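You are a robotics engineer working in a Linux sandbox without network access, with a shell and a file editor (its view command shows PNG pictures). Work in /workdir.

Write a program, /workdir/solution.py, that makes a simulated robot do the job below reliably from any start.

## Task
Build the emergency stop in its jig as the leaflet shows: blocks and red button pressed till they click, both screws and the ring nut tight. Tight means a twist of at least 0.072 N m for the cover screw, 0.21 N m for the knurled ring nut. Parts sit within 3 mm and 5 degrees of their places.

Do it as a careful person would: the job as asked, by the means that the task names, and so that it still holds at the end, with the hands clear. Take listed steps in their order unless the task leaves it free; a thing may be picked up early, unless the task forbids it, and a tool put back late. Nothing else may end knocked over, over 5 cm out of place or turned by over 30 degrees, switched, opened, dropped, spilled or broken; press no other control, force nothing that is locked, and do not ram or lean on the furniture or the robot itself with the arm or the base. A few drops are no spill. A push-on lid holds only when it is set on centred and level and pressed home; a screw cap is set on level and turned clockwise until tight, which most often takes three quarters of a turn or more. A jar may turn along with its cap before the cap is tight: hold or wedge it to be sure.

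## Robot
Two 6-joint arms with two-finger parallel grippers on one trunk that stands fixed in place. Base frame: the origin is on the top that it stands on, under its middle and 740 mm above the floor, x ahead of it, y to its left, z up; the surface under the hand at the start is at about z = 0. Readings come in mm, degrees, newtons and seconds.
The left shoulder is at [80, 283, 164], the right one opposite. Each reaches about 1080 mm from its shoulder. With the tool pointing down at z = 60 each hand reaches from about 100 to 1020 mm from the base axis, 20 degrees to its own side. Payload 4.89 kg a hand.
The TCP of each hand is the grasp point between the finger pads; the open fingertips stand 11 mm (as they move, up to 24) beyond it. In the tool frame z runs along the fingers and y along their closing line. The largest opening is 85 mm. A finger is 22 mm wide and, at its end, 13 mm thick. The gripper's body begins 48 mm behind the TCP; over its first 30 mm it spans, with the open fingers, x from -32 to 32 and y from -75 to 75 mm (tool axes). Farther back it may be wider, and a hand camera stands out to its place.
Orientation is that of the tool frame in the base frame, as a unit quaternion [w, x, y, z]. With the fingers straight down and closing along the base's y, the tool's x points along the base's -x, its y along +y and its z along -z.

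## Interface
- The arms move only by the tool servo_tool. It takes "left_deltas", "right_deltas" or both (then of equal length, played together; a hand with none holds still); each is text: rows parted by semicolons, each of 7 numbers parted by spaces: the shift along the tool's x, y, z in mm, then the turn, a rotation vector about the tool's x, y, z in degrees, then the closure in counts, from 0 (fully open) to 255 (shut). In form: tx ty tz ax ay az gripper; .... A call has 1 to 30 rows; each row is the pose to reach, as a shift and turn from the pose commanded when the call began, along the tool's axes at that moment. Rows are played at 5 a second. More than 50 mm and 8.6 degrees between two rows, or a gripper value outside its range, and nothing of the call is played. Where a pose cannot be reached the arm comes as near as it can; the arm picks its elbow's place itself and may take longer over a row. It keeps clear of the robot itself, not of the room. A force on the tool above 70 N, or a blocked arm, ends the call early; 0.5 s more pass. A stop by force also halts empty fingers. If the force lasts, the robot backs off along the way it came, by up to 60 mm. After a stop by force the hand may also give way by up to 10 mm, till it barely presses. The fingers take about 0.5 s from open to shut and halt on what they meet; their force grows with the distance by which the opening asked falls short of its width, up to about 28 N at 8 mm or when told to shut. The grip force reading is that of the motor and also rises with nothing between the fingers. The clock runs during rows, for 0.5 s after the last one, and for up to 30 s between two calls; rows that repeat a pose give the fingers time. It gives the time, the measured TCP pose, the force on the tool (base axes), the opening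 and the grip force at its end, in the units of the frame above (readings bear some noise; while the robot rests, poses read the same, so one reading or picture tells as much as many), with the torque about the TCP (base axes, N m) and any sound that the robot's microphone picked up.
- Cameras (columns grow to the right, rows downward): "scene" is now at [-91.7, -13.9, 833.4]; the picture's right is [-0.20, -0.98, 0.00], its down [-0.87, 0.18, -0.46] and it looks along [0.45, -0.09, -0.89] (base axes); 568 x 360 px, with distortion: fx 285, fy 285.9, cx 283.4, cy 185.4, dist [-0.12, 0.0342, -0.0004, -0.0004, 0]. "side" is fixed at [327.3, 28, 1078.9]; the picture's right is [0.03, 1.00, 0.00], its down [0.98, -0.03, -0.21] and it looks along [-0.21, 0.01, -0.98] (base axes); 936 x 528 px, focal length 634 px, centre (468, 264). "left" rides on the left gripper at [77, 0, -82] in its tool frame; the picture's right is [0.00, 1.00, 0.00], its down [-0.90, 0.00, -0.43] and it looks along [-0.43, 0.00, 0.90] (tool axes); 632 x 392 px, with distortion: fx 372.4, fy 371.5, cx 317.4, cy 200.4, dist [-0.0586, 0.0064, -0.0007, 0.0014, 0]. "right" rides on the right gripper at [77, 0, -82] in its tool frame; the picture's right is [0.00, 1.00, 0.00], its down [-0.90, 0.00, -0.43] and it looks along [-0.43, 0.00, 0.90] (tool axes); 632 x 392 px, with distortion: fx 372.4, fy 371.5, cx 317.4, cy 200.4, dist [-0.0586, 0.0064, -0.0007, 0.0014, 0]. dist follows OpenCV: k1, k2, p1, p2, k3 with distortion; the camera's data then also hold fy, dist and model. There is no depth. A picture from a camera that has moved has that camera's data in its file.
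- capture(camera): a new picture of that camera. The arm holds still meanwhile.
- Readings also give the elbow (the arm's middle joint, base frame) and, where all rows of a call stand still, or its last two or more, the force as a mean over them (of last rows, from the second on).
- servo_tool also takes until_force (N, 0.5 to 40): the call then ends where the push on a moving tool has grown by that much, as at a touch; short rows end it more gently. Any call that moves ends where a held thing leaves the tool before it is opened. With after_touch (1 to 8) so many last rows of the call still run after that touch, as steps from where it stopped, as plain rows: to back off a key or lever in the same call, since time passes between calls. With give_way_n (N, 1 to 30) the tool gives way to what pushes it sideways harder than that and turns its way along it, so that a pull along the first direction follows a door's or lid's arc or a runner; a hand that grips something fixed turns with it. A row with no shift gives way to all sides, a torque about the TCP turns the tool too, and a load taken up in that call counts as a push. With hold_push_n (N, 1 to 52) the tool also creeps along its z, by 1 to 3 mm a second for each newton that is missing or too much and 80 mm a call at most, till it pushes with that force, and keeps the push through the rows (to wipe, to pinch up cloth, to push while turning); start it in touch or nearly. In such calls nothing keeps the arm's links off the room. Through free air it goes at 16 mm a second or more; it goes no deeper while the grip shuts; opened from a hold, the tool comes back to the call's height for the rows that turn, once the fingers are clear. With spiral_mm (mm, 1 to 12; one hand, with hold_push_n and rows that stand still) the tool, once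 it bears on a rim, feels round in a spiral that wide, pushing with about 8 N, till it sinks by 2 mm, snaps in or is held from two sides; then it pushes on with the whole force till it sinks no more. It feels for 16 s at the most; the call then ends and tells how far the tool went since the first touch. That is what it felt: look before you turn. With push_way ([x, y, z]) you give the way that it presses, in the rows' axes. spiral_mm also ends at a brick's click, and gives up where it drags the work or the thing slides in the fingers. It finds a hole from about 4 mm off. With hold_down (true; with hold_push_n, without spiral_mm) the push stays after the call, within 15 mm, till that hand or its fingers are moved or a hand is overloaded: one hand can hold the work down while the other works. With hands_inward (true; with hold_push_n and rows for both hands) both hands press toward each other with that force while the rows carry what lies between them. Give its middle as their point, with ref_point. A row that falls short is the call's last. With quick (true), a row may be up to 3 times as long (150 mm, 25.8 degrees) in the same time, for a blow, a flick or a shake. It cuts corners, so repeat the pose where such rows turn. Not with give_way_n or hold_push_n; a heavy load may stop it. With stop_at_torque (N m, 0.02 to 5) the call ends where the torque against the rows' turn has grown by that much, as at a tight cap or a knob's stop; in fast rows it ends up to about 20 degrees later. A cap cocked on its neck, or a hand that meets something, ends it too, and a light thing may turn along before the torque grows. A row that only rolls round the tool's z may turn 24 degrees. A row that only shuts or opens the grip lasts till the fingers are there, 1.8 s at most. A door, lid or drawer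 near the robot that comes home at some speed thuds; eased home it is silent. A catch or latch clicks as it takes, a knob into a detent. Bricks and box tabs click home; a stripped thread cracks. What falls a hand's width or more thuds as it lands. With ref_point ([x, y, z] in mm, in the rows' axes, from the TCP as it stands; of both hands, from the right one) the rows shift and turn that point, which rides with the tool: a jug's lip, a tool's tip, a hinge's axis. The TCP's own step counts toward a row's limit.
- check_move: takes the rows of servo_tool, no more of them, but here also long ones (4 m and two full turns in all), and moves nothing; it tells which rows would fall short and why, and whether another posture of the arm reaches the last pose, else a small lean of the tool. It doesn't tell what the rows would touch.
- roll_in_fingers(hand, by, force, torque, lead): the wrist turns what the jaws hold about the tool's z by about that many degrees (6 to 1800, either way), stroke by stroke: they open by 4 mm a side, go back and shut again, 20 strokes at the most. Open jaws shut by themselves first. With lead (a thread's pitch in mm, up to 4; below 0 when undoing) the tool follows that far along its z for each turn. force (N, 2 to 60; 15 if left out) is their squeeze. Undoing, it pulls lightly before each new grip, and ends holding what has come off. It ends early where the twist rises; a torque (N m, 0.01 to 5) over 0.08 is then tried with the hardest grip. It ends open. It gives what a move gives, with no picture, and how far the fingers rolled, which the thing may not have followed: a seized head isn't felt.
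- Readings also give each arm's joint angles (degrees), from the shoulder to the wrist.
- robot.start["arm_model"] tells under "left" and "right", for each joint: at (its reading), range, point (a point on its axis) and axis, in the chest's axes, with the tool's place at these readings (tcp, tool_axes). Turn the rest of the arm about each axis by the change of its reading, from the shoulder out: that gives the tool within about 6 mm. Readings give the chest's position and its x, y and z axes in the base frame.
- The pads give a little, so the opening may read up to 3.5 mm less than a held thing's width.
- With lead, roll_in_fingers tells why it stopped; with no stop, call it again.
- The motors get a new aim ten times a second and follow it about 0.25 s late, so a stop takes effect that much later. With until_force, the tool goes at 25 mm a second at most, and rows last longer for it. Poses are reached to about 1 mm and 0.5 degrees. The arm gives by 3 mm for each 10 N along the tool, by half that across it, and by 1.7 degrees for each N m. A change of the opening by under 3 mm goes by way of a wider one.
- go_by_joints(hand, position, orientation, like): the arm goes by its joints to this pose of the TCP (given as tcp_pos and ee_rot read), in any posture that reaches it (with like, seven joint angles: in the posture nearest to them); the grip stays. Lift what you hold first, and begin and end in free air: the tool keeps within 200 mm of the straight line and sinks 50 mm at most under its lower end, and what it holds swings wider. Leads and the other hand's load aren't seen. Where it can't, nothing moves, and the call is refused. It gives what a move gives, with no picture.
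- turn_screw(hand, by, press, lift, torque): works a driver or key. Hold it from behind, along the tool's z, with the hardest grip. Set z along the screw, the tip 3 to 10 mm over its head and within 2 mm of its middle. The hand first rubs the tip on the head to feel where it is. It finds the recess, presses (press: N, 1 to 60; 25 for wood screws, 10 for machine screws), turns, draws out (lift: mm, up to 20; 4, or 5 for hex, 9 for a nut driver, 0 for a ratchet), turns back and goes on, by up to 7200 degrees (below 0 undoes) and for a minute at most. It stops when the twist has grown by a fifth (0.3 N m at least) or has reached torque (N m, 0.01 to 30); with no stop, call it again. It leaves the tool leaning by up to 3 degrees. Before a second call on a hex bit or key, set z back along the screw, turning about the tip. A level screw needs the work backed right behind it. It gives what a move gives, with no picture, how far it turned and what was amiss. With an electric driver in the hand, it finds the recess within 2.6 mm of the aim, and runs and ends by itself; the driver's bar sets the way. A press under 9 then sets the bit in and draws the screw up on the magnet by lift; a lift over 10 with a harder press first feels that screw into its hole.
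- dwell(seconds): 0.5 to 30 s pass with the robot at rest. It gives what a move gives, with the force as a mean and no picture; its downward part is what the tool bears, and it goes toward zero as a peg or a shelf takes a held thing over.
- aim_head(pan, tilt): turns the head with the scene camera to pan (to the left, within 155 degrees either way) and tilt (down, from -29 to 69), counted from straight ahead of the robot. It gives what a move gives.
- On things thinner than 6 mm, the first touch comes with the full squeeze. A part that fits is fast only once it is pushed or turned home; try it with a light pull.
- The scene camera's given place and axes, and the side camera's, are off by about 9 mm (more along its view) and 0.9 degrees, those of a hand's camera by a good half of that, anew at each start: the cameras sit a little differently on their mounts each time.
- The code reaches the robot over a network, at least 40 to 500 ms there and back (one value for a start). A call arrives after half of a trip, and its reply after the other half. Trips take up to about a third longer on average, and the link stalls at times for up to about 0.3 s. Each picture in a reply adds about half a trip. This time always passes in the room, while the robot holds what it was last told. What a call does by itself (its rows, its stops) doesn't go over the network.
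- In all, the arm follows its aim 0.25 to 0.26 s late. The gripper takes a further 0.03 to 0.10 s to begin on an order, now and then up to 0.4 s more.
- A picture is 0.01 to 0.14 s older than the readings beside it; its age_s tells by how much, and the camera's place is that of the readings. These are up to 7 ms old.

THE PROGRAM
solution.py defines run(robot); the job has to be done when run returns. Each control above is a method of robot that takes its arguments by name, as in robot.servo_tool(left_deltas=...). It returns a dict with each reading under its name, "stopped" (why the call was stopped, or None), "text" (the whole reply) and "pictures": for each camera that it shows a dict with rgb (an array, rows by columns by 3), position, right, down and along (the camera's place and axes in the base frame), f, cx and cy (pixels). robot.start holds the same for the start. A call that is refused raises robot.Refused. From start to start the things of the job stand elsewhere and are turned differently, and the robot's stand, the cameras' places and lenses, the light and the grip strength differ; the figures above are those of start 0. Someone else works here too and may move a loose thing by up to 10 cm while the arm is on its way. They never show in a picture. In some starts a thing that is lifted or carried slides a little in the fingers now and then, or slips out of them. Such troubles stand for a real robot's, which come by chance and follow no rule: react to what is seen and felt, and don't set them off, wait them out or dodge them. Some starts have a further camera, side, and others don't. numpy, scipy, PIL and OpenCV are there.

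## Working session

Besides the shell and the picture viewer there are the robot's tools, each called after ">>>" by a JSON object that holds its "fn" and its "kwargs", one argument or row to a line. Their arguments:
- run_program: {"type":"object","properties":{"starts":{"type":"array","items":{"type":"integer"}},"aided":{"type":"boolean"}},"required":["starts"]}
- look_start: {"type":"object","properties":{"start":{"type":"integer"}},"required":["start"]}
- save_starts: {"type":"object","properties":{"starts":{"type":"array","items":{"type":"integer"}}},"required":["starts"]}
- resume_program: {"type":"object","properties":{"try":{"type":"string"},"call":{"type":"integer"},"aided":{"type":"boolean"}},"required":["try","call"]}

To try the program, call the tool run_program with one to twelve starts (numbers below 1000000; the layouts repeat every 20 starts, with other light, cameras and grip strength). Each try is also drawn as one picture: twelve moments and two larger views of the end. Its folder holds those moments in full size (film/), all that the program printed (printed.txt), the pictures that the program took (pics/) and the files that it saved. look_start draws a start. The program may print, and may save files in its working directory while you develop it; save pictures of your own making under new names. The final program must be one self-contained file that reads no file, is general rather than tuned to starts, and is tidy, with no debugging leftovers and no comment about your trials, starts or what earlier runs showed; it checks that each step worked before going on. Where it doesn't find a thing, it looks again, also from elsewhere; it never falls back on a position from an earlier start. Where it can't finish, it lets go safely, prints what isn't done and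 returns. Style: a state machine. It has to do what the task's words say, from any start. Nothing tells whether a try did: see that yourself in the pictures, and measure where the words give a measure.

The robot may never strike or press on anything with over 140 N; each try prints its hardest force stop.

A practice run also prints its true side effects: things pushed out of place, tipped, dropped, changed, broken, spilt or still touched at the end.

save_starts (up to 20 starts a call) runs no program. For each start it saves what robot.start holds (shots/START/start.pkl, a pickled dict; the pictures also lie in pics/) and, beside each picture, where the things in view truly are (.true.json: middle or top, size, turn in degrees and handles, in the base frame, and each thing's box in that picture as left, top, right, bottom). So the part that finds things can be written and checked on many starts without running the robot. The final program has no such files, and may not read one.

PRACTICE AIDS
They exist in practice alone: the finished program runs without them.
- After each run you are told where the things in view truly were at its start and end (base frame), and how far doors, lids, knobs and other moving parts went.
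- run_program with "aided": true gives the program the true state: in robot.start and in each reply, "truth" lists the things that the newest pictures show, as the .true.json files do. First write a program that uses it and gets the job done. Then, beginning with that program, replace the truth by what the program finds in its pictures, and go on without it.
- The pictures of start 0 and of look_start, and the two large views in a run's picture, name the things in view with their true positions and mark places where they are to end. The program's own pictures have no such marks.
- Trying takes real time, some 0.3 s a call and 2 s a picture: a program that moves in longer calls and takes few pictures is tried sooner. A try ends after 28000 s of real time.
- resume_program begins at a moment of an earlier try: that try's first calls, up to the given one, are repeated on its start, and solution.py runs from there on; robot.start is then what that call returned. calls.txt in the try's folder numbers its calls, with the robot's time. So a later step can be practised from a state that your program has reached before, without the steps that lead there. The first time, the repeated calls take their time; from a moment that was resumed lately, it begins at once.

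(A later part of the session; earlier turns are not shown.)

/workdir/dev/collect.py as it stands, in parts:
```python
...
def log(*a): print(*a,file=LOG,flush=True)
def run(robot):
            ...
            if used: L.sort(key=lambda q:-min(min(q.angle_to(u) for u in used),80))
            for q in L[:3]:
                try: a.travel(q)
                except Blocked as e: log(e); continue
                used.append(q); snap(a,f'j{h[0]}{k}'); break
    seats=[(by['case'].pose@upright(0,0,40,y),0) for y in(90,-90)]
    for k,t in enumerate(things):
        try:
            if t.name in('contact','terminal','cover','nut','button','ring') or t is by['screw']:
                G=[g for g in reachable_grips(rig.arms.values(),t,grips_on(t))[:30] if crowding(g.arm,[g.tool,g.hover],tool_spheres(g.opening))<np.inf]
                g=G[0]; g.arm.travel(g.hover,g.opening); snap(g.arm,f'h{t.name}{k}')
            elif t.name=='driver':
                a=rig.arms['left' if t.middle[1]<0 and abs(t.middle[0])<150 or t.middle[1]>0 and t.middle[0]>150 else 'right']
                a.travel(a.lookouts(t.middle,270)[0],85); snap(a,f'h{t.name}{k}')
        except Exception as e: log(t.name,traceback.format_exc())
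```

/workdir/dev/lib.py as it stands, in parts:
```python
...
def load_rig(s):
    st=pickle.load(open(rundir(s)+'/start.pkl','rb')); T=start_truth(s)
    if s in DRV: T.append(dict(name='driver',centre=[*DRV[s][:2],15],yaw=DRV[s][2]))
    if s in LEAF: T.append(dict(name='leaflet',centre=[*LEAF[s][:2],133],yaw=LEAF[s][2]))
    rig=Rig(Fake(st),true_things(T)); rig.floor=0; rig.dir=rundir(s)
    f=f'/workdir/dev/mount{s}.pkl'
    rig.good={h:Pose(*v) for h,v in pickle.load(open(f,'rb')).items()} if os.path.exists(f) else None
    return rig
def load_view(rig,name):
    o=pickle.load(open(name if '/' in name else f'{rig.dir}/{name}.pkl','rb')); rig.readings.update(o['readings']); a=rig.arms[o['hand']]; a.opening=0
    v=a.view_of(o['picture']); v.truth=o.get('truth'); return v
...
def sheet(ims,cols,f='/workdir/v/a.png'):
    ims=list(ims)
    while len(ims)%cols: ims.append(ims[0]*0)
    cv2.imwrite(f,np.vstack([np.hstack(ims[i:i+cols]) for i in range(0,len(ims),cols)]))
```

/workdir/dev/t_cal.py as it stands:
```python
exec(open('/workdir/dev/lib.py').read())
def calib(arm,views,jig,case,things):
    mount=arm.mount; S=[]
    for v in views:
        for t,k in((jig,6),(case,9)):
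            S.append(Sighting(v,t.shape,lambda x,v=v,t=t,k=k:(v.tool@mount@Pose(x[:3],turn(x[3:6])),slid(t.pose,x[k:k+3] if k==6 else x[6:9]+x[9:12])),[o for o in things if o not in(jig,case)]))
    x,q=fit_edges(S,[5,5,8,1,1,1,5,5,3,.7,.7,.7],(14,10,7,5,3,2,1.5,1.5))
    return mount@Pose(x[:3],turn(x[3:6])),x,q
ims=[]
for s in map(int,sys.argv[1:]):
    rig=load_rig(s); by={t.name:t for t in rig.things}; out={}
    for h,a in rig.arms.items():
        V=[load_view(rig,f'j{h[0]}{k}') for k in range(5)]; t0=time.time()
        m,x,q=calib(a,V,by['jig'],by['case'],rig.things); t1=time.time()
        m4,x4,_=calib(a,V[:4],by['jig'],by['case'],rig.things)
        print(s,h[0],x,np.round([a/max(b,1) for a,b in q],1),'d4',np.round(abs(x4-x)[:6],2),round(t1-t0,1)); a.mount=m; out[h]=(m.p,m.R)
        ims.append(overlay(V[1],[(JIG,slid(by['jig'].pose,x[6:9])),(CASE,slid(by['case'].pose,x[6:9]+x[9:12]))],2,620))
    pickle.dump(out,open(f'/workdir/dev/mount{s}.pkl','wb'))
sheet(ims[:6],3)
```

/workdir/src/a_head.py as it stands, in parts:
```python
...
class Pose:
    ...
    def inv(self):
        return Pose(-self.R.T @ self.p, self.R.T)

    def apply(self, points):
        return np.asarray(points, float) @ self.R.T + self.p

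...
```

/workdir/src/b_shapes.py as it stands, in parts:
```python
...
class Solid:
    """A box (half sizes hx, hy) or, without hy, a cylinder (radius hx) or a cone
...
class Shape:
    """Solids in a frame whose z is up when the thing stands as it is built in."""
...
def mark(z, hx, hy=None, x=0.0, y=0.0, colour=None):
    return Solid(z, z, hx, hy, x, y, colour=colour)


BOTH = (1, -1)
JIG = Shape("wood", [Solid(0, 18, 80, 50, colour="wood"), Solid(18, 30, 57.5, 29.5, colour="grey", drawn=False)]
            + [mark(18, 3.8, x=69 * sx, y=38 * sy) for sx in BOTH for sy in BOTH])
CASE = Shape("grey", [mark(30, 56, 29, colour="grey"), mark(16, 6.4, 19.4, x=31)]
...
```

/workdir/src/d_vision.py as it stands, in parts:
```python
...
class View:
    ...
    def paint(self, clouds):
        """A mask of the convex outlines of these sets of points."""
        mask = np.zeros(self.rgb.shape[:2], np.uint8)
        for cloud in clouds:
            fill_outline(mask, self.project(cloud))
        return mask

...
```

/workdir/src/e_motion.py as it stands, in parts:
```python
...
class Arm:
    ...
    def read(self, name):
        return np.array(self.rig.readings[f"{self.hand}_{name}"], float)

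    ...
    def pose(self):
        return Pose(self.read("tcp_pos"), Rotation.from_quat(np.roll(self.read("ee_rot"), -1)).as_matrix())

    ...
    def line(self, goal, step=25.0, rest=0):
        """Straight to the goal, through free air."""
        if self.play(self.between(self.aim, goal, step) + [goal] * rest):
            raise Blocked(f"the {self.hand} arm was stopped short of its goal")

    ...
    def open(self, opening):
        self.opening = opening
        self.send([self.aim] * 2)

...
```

View /workdir/v/a.png

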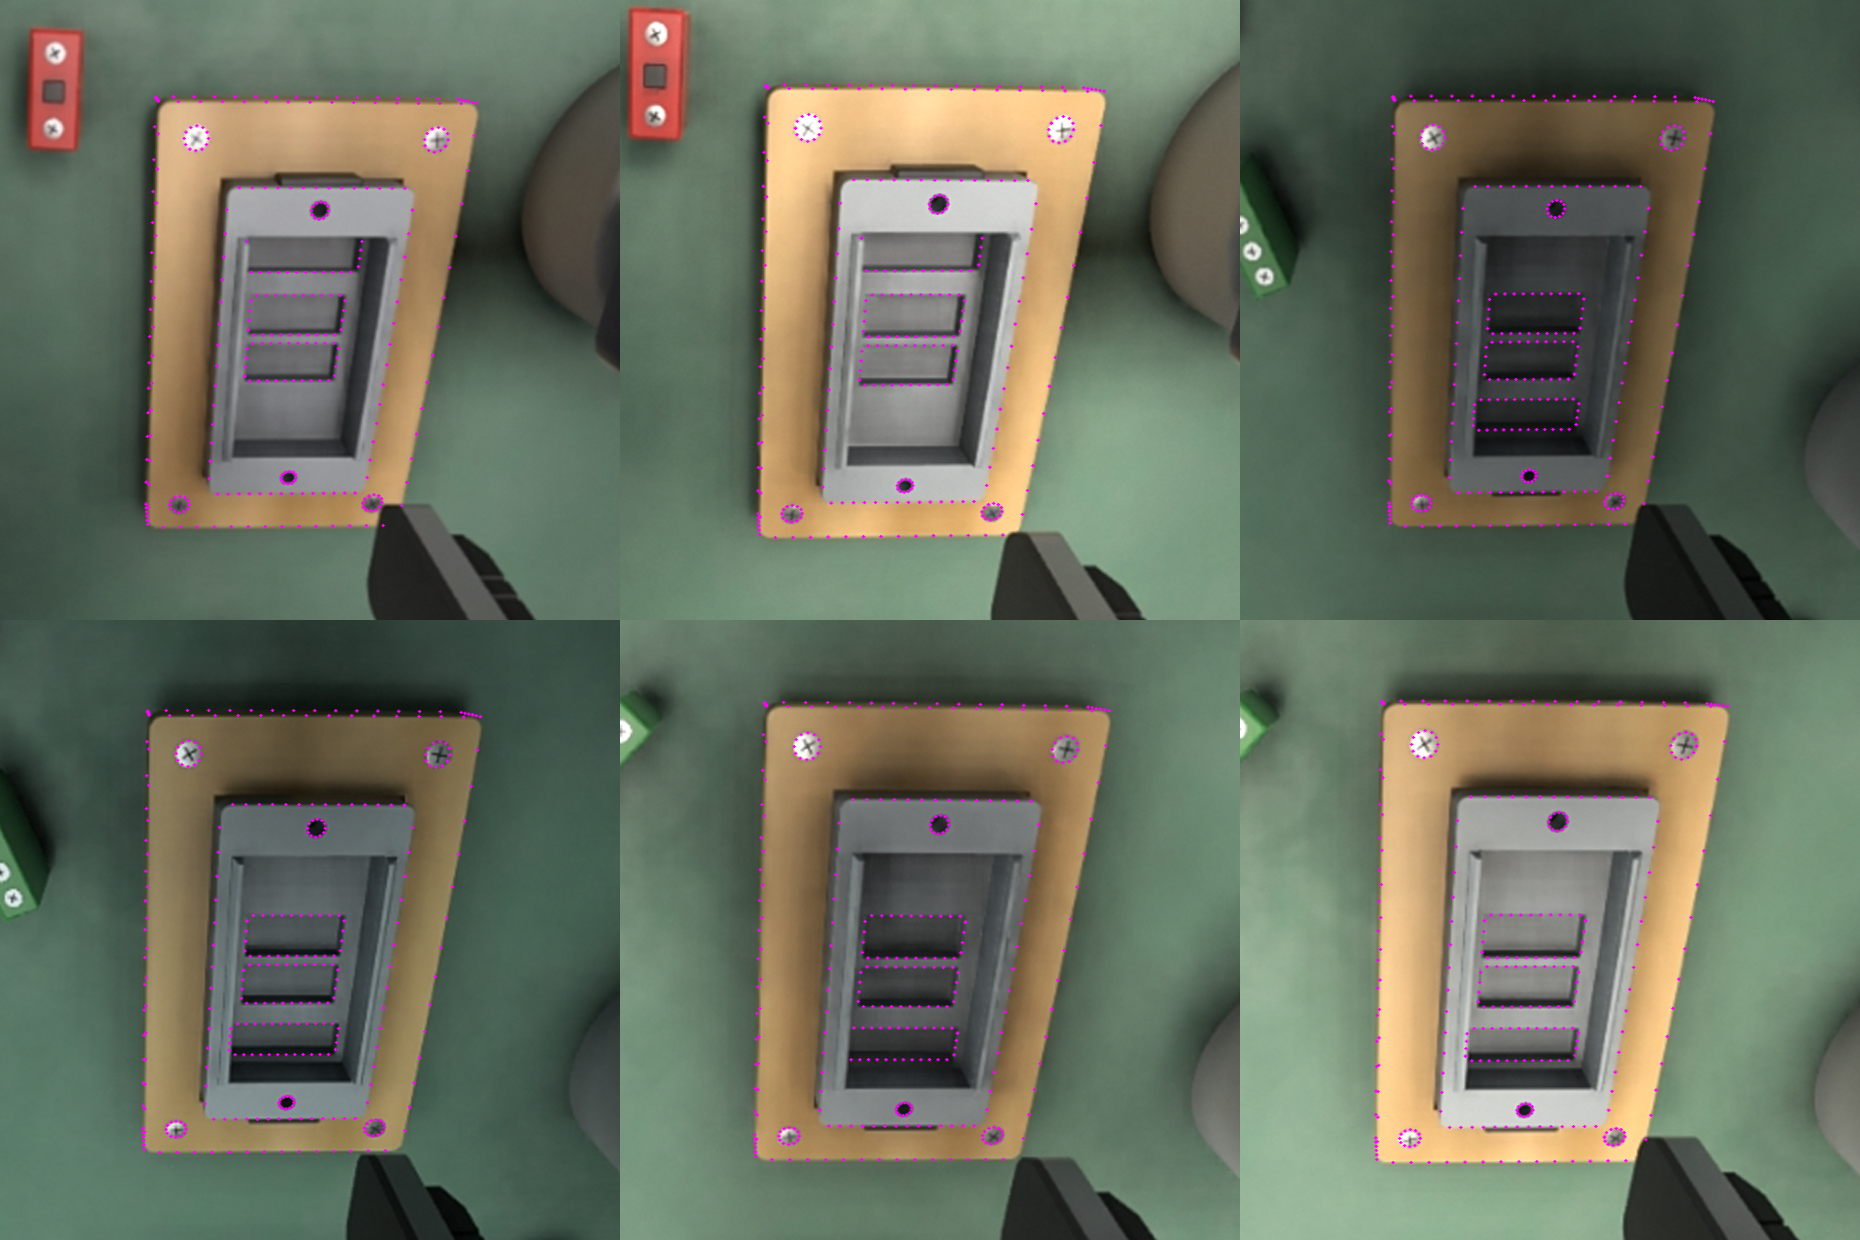

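```bash
cd /workdir; python3 - <<'E'
s=open('/workdir/src/b_shapes.py').read()
s=s.replace('''JIG = Shape("wood", [Solid(0, 18, 80, 50, colour="wood"), Solid(18, 30, 57.5, 29.5, colour="grey", drawn=False)]
''','''JIG = Shape("wood", [Solid(0, 18, 80, 50, colour="wood", drawn=False), mark(18, 80, 50),
                     Solid(18, 30, 57.5, 29.5, colour="grey", drawn=False)]
''')
open('/workdir/src/b_shapes.py','w').write(s)
E
export OMP_NUM_THREADS=1 OPENBLAS_NUM_THREADS=1; (python3 dev/t_cal.py 0 1 2 3 4 5 6 7 8 9 > v/p1.txt &  python3 dev/t_cal.py 10 11 12 13 14 15 16 17 18 19 > v/p2.txt; wait); cat v/p1.txt v/p2.txt | cut -c1-175 | sed 's/  */ /g'
```

```text
0 l [ -3.08 0.75 -12.57 0.35 -0.33 0.17 0.07 -0.09 0.06 -0.02 0.02 0.04] [0.8 0.9 0.9 1. 1. 0.8 1. 1. 0.9 1. ] d4 [0.1 0.11 0.05 0.03 0.02 0.01] 1.5
0 r [-0.67 0.49 -1.56 -0.51 0.16 0.09 0.1 -0.03 0.03 -0.02 0.04 0.03] [0.9 1. 1. 1. 0.9 0.9 1. 1. 0.7 1. ] d4 [0.38 0.17 0.16 0.04 0.07 0.06] 1.5
1 l [-5.12 2.58 7.72 -0.13 0.07 -0.01 -0.07 0.01 0.03 -0.02 0.01 -0.01] [0.8 0.9 1. 1. 0.9 0.9 1. 1. 0.9 1. ] d4 [0.16 0.32 0.02 0.07 0.03 0.07] 1.5
1 r [ 1.79 0.27 7.65 -0.3 -0.84 -0.05 -0.1 -0.11 0.12 -0.07 -0. 0.08] [0.8 1. 1. 1. 0.9 0.9 1. 1. 0.9 1. ] d4 [0. 0.08 0.03 0.02 0. 0.01] 1.3
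2 l [ -1.79 0.66 -11.87 0.35 -0.35 0.41 -0.01 0.05 -0.12 0.05 0.04 0.05] [0.9 1. 1. 1. 0.9 1. 0.9 1. 1. 1. ] d4 [0.15 0.37 0.08 0.08 0.03 0.09] 1.5
2 r [ 3.68 -4.28 -9.9 0.14 -0.33 0.25 -0.08 -0. -0.06 0.08 0.02 -0.01] [0.9 0.9 0.9 1. 0.9 1. 0.9 1. 0.8 1. ] d4 [0.62 0.25 0.16 0.06 0.13 0.03] 1.4
3 l [-3.65 -0.54 -2.9 0.73 0.32 0.19 -0.02 0.04 -0.03 0.04 -0.02 0.01] [0.9 1. 0.9 1. 1. 0.9 1. 1. 1. 1. ] d4 [0.23 0.19 0.01 0.04 0.05 0. ] 1.4
3 r [ 3.68 -0.57 3.5 -0.53 0.74 0.36 -0.19 -0.03 -0.01 0.01 -0.02 0. ] [0.9 0.9 0.9 1. 0.9 0.9 1. 1. 0.8 0.9] d4 [0.59 0.17 0.15 0.04 0.12 0.11] 1.8
4 l [ 2.33 -0.37 -1.69 -0.51 0.04 0.05 0.03 0.04 0.09 -0.01 0.01 0.01] [0.8 1. 1. 1. 0.9 0.9 0.9 1. 0.9 1. ] d4 [0.04 0.59 0.09 0.13 0. 0.08] 1.6
4 r [-1.12 -2.11 7.39 0.22 0.72 -0.62 -0.12 -0.06 0.23 -0.03 0.01 0.06] [0.8 0.9 1. 1. 0.9 0.9 1. 1. 0.8 0.9] d4 [0.19 0.2 0.01 0.04 0.03 0.08] 1.2
5 l [-1.14 -5.09 4.04 -0.58 0.3 0.03 0.03 -0.15 -0.03 -0.02 0.01 0.04] [0.8 1. 0.9 1. 0.9 0.9 0.9 1. 0.8 0.9] d4 [0.24 0.04 0.03 0.01 0.05 0.03] 1.5
5 r [ 0.12 3.07 -3.98 -0.44 -0.04 -0.13 -0.05 -0.11 0.06 -0.01 -0.02 0.04] [0.9 0.9 0.9 1. 0.8 0.9 0.9 1. 0.8 0.9] d4 [0.14 0.46 0.04 0.1 0.04 0.08] 1.6
6 l [ 2.54 4.27 1.83 -0.52 0.05 -0.02 -0.07 -0.05 0.12 -0.01 0.01 0.02] [0.9 0.9 1. 1. 0.9 0.9 0.9 1. 0.9 1. ] d4 [0.04 0.5 0.04 0.11 0.02 0.07] 1.6
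6 r [-6.55 -0.61 1.87 -0.11 0.57 -0.05 -0.07 -0.06 -0.04 0.01 -0.02 0.03] [0.7 0.9 1. 1. 0.9 0.9 1. 1. 0.9 0.9] d4 [0.42 0.36 0.08 0.08 0.08 0.14] 1.4
7 l [ 1.49 -3.6 -1.51 -0.14 -0.49 0.22 0. -0.04 -0.16 -0.04 0.01 0. ] [0.7 0.9 1. 1. 0.9 0.8 1. 1. 0.9 1. ] d4 [0.12 0.01 0.07 0. 0.02 0.04] 1.5
7 r [ 0.95 5.74 -0.5 0.42 -0.01 -0.28 0.01 -0.06 -0. 0.01 -0.03 -0. ] [0.9 0.9 0.9 1. 1. 0.9 0.9 1. 0.8 1. ] d4 [0.16 0.63 0.15 0.14 0.03 0.03] 1.6
8 l [-2.02 -1.5 0.37 -0.01 0.09 -0.23 -0. -0.01 0.12 0.03 0.02 0.01] [0.8 0.9 1. 0.9 0.9 1. 0.9 1. 1. 0.9] d4 [0.06 0.32 0.1 0.07 0.01 0.07] 1.4
8 r [ 0.03 2.94 3.18 -0.02 -0.14 -0.1 0.02 0.21 -0.18 0.03 0.02 -0.01] [0.9 1. 0.9 1. 0.8 1. 0.9 1. 0.9 1. ] d4 [0.24 0.07 0.03 0.02 0.05 0.03] 1.6
9 l [ -1.81 1.14 -12.79 0.01 0.04 0.25 -0.01 0.08 -0.17 -0.01 -0.02 0.03] [0.8 1. 1. 1. 1. 0.9 1. 1. 0.9 1. ] d4 [0.39 0.15 0.05 0.03 0.07 0.09] 1.7
9 r [-3.24 5.61 8.36 0. -0.3 0.24 -0.06 -0.09 -0.01 -0. 0.01 0.02] [0.9 0.9 1. 1. 0.9 0.9 1. 0.9 0.9 1. ] d4 [3.89 8.03 2.03 0.33 1.42 5.75] 1.3
10 l [ 2.17 -6.5 0.39 0.19 0.15 -0.15 0.03 0.04 -0.04 -0. -0.05 0.02] [0.8 1. 1. 1. 1. 0.9 0.9 1. 0.8 1. ] d4 [0.08 0.26 0.12 0.06 0.01 0. ] 1.5
10 r [ 3.19 0.08 -3.69 -0.26 -0.11 0.38 0.01 0.09 -0.21 -0.02 -0.02 0.03] [0.8 0.9 0.9 1. 0.9 0.9 1. 1. 0.8 1. ] d4 [0.08 0.39 0.13 0.08 0.02 0.04] 1.2
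11 l [ 3.57 -2.79 8.7 0.49 0.17 0.39 0.03 -0.09 -0.16 0.04 0.02 0.04] [0.9 1. 1. 1. 0.9 0.9 0.9 1. 0.9 0.9] d4 [0.51 0.27 0.02 0.07 0.12 0.05] 1.6
11 r [ 5.43 -1.21 4.96 -0.21 0.6 -0.07 -0.13 0.04 -0.12 0.09 0.04 -0.01] [1. 0.9 0.9 1. 0.9 1. 1. 1. 0.8 1. ] d4 [0.45 0.61 0.12 0.14 0.1 0.03] 1.5
12 l [-1.16 3.12 0.26 0.95 -0.34 0.23 -0.05 -0.08 -0.04 0.02 0.01 0.02] [0.9 0.9 1. 1. 0.9 0.9 1. 1. 0.9 1. ] d4 [0.04 0.15 0.08 0.03 0.01 0. ] 1.5
12 r [ 3.02 8.37 0.18 0.88 -0.55 3.62 -0.24 0.12 -3.43 0.18 -0. -0. ] [0.3 0.4 0.8 0.9 0.2 0.5 0.2 0.3 0.7 0.8] d4 [0.43 3.87 0.56 1.24 0.11 1.79] 1.5
13 l [ 2.99 1.8 1.12 0.07 -0.43 0. 0.04 -0.1 -0.1 -0. 0.01 0.03] [0.6 0.8 1. 1. 0.9 0.8 1. 1. 0.9 0.9] d4 [0.62 0.05 0.07 0. 0.1 0.16] 1.1
13 r [-1.86 1.49 0.75 0.47 0.31 -0.53 -0.05 0.01 -0.03 0.01 -0.05 0.01] [0.8 0.9 0.9 1. 0.9 1. 1. 1. 0.8 0.9] d4 [0.47 0.29 0.17 0.07 0.09 0.04] 1.6
14 l [ 0.97 0.36 4.37 -0.29 0.26 -0.17 -0.01 -0.08 0.02 0.01 -0.01 0. ] [0.9 1. 1. 1. 1. 0.9 0.9 0.9 0.9 0.9] d4 [0.18 0.03 0. 0. 0.03 0.05] 1.6
14 r [-1.46 -0.15 1.53 0.12 1.34 -1.44 -0.39 -2.05 1.9 0.07 -0.09 -0.11] [0.4 0.4 0.3 0.7 0.4 0.3 0.5 0.7 0.3 0.7] d4 [0.22 0.18 0.01 0.03 0.01 0.49] 1.6
15 l [ 2.01 -2.1 11.64 -0.46 0.23 -0.13 0.02 0.09 -0.06 -0. 0. 0.04] [0.8 1. 1. 1. 0.9 0.9 0.9 1. 0.8 1. ] d4 [0.19 0.28 0.01 0.06 0.05 0.04] 1.6
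15 r [-4.3 3.95 -3.22 -0.03 0.07 -0.21 -0.22 -0.14 0.25 -0.04 -0.02 0.04] [0.9 1. 0.9 1. 0.9 0.9 0.9 1. 0.9 1. ] d4 [0.1 0.08 0.04 0.02 0.02 0.03] 1.6
16 l [-0.16 3.97 -7.29 -0.45 0.23 0.32 -0.02 -0.02 0. 0.02 0.01 0.02] [1. 1. 1. 1. 1. 1. 0.8 1. 0.9 1. ] d4 [0.17 0.41 0.06 0.09 0.04 0.08] 1.1
16 r [ 4.38 1.3 1.14 -0.17 0.01 0.39 0.04 0.07 -0.14 0.1 0.02 -0.03] [1. 0.9 0.9 1. 0.9 1. 1. 1. 0.9 1. ] d4 [0.34 0.56 0.07 0.12 0.08 0.03] 1.1
17 l [-4.64 1.47 -1.65 0.25 -0.13 -0.31 -0.03 0. -0.07 0.04 0.04 0.02] [0.9 0.9 0.9 1. 0.9 1. 1. 1. 0.9 1. ] d4 [0.41 0.08 0.09 0.02 0.09 0.02] 1.2
17 r [-6.52 -0.97 -3.65 0.37 0.65 0.95 0.08 0.28 -0.38 -0.07 -0.01 0.03] [0.3 0.5 0.3 0.5 0.4 0.5 0.4 0.4 0.1 0.2] d4 [0.12 0.11 0.04 0.02 0.02 0.04] 1.6
18 l [ 3.88 0.04 1.61 -0.24 0.25 -0.33 0.02 -0.06 0.09 -0.02 0.01 0.02] [0.8 1. 0.9 1. 0.9 0.9 1. 1. 0.9 0.9] d4 [0.22 0.45 0.07 0.1 0.05 0.04] 1.3
18 r [-4.31 4.8 -4.95 -0.07 0.35 0.34 0.01 -0.08 0.06 -0.02 0.04 0.04] [0.8 0.9 0.9 1. 0.9 0.9 0.9 1. 1. 1. ] d4 [0.04 0.06 0.1 0.01 0.02 0.03] 1.6
19 l [ 0.75 0.35 -11.2 0.33 -0.34 -0.02 0.04 0.02 0.03 -0.02 0.01 0.01] [0.8 0.9 1. 1. 1. 0.9 0.9 1. 0.8 1. ] d4 [0.28 0.03 0.01 0.01 0.05 0.03] 1.4
19 r [-1.59 1.99 -5.78 -0.88 0.28 0.41 -0.13 -0.06 -0.01 -0.01 -0.01 0.03] [0.8 0.9 0.9 1. 0.9 0.9 0.9 0.9 0.8 1. ] d4 [0.17 0.32 0.2 0.06 0.04 0.04] 1.5
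```

```bash
cd /workdir; cat > dev/t_col.py <<'E'
exec(open('/workdir/dev/lib.py').read())
D={}
for s in range(20):
    rig=load_rig(s)
    for h,a in rig.arms.items(): a.mount=rig.good[h]
    for f in sorted(glob.glob(rig.dir+'/[sh]*.pkl')):
        n=os.path.basename(f)[:-4]
        if n=='start': continue
        v=load_view(rig,n)
        if s in(12,14,17) and v.arm.hand=='right': continue
        rgb=cv2.GaussianBlur(v.rgb,(0,0),.8)+4; r,g,b=rgb.transpose(2,0,1)
        m=(2*g-r-b>.1*(r+g+b)); tab=np.median(rgb[m],0); L=np.log(rgb); L0=np.log(tab)
        F=np.dstack([L[...,0]-L[...,1]-(L0[0]-L0[1]),L[...,2]-L[...,1]-(L0[2]-L0[1]),L.mean(2)-L0.mean()])
        D.setdefault('tabcol',[]).append(np.array([[L0[0]-L0[1],L0[2]-L0[1],L0.mean()]]))
        allm={t:v.paint([t.pose.apply(o.corners) for o in t.shape.bodies]) for t in rig.things if (v.pose.inv().apply(t.pose.apply(t.shape.corners))[:,2]>20).all()}
        for t in allm:
            if t.name in('case',) or (t.name=='cover' and s in(2,4) and n[0]=='h'): continue
            def cl(o):
                P=t.pose.apply(o.corners); P[:,2]=np.maximum(P[:,2],t.ground); return P
            m=v.paint([cl(o) for o in t.shape.bodies if o.colour==t.shape.colour])
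            for o in allm:
                if o is not t and o.top>t.top and o.name!='leaflet' : m&=~cv2.dilate(allm[o],np.ones((5,5),np.uint8))
            if t.name in('nut','ring'): m&=~v.paint([t.pose.apply(t.shape.solids[1].corners)])
            m=cv2.erode(m,np.ones((3,3),np.uint8))&~v.blind
            P=F[m>0]
            if len(P)>20: D.setdefault(t.name,[]).append(P[np.random.randint(len(P),size=300)])
        jig=[t for t in rig.things if t.name=='jig'][0]; tb=jig.pose.apply([(x,y,0) for x in(-450,450) for y in(-130,200)])
        if n[0]=='s' or 1:
            m=v.paint([np.array([(x,y,0) for x in(-40,340) for y in(-450,450)])])&~cv2.dilate(v.blind,np.ones((15,15),np.uint8))
            for o in allm: m&=~cv2.dilate(allm[o],np.ones((9,9),np.uint8))
            P=F[m>0]
            if len(P)>20: D.setdefault('table',[]).append(P[np.random.randint(len(P),size=600)])
pickle.dump(D,open('v/col.pkl','wb'))
C=dict(table=(90,90,90),contact=(0,0,255),button=(150,0,255),terminal=(0,200,0),cover=(255,255,255),ring=(0,255,255),jig=(0,128,255),tray=(0,100,200),nut=(255,0,255),screw=(255,255,0),driver=(255,80,0))
ims=[]
for ax in((0,1),(0,2)):
    im=np.zeros((800,900,3),np.uint8)
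    for k,c in C.items():
        P=np.vstack(D[k]); P=P[np.random.randint(len(P),size=12000 if k in('table','terminal') else 4000)]
        u=np.clip(300+P[:,ax[0]]*250,0,899).astype(int); w=np.clip(350-P[:,ax[1]]*(250 if ax[1]==1 else 170),0,799).astype(int); im[w,u]=c
    for t in np.arange(-1,2.5,.5): cv2.putText(im,str(t),(int(300+t*250),790),0,.4,(255,255,255)); cv2.line(im,(int(300+t*250),770),(int(300+t*250),780),(255,255,255))
    for t in np.arange(-2,2.5,.5): cv2.putText(im,'- '+str(t),(0,int(354-t*(250 if ax[1]==1 else 170))),0,.4,(255,255,255))
    ims.append(im)
sheet(ims,2)
for k in D:
    P=np.vstack(D[k]); print(k.ljust(9),*[np.percentile(P[:,i],[2,10,50,90,98]) for i in range(3)])
E
export OMP_NUM_THREADS=1; python3 dev/t_col.py
```

```text
tabcol    [-0.3  -0.28 -0.23 -0.19 -0.16] [-0.22 -0.21 -0.15 -0.1  -0.07] [4.14 4.28 4.5  4.8  4.96]
ring      [0.25 0.33 0.38 0.4  0.43] [-1.51 -1.35 -0.94 -0.53 -0.43] [-0.67 -0.35  0.25  0.49  0.57]
tray      [0.23 0.35 0.43 0.49 0.53] [-0.41 -0.32 -0.2  -0.11 -0.07] [-1.03 -0.63  0.18  0.43  0.52]
jig       [0.16 0.2  0.4  0.45 0.47] [-0.36 -0.3  -0.2   0.15  0.17] [-1.01 -0.62  0.2   0.55  0.66]
screw     [0.18 0.21 0.28 0.38 0.42] [-0.16 -0.09  0.06  0.16  0.19] [-0.58 -0.38  0.03  0.47  0.64]
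nut       [0.2  0.23 0.31 0.53 0.6 ] [-0.58 -0.36  0.06  0.16  0.2 ] [-2.03 -1.55 -0.71 -0.04  0.08]
button    [0.71 0.99 1.56 1.96 2.16] [-0.36 -0.22  0.19  0.29  0.37] [-1.08 -0.84 -0.41  0.12  0.43]
driver    [-0.19 -0.12  0.    0.18  0.29] [0.03 0.1  0.51 0.6  0.66] [-1.01 -0.72 -0.23  0.08  0.22]
table     [-0.04 -0.03  0.    0.03  0.08] [-0.02 -0.01  0.01  0.04  0.08] [-0.79 -0.32  0.02  0.21  0.31]
cover     [0.07 0.13 0.19 0.21 0.22] [0.06 0.12 0.16 0.18 0.19] [-0.77 -0.27  0.35  0.63  0.71]
contact   [0.28 0.56 1.01 1.36 1.46] [-0.12 -0.07  0.02  0.11  0.14] [-1.54 -1.05 -0.47  0.24  0.63]
terminal  [-0.7  -0.61 -0.37 -0.02  0.16] [-0.6  -0.55 -0.36 -0.09  0.07] [-1.38 -1.05 -0.45  0.27  0.65]
leaflet   [0.13 0.2  0.24 0.26 0.66] [-0.34  0.07  0.09  0.12  0.15] [-0.68 -0.15  0.55  0.8   0.89]
```

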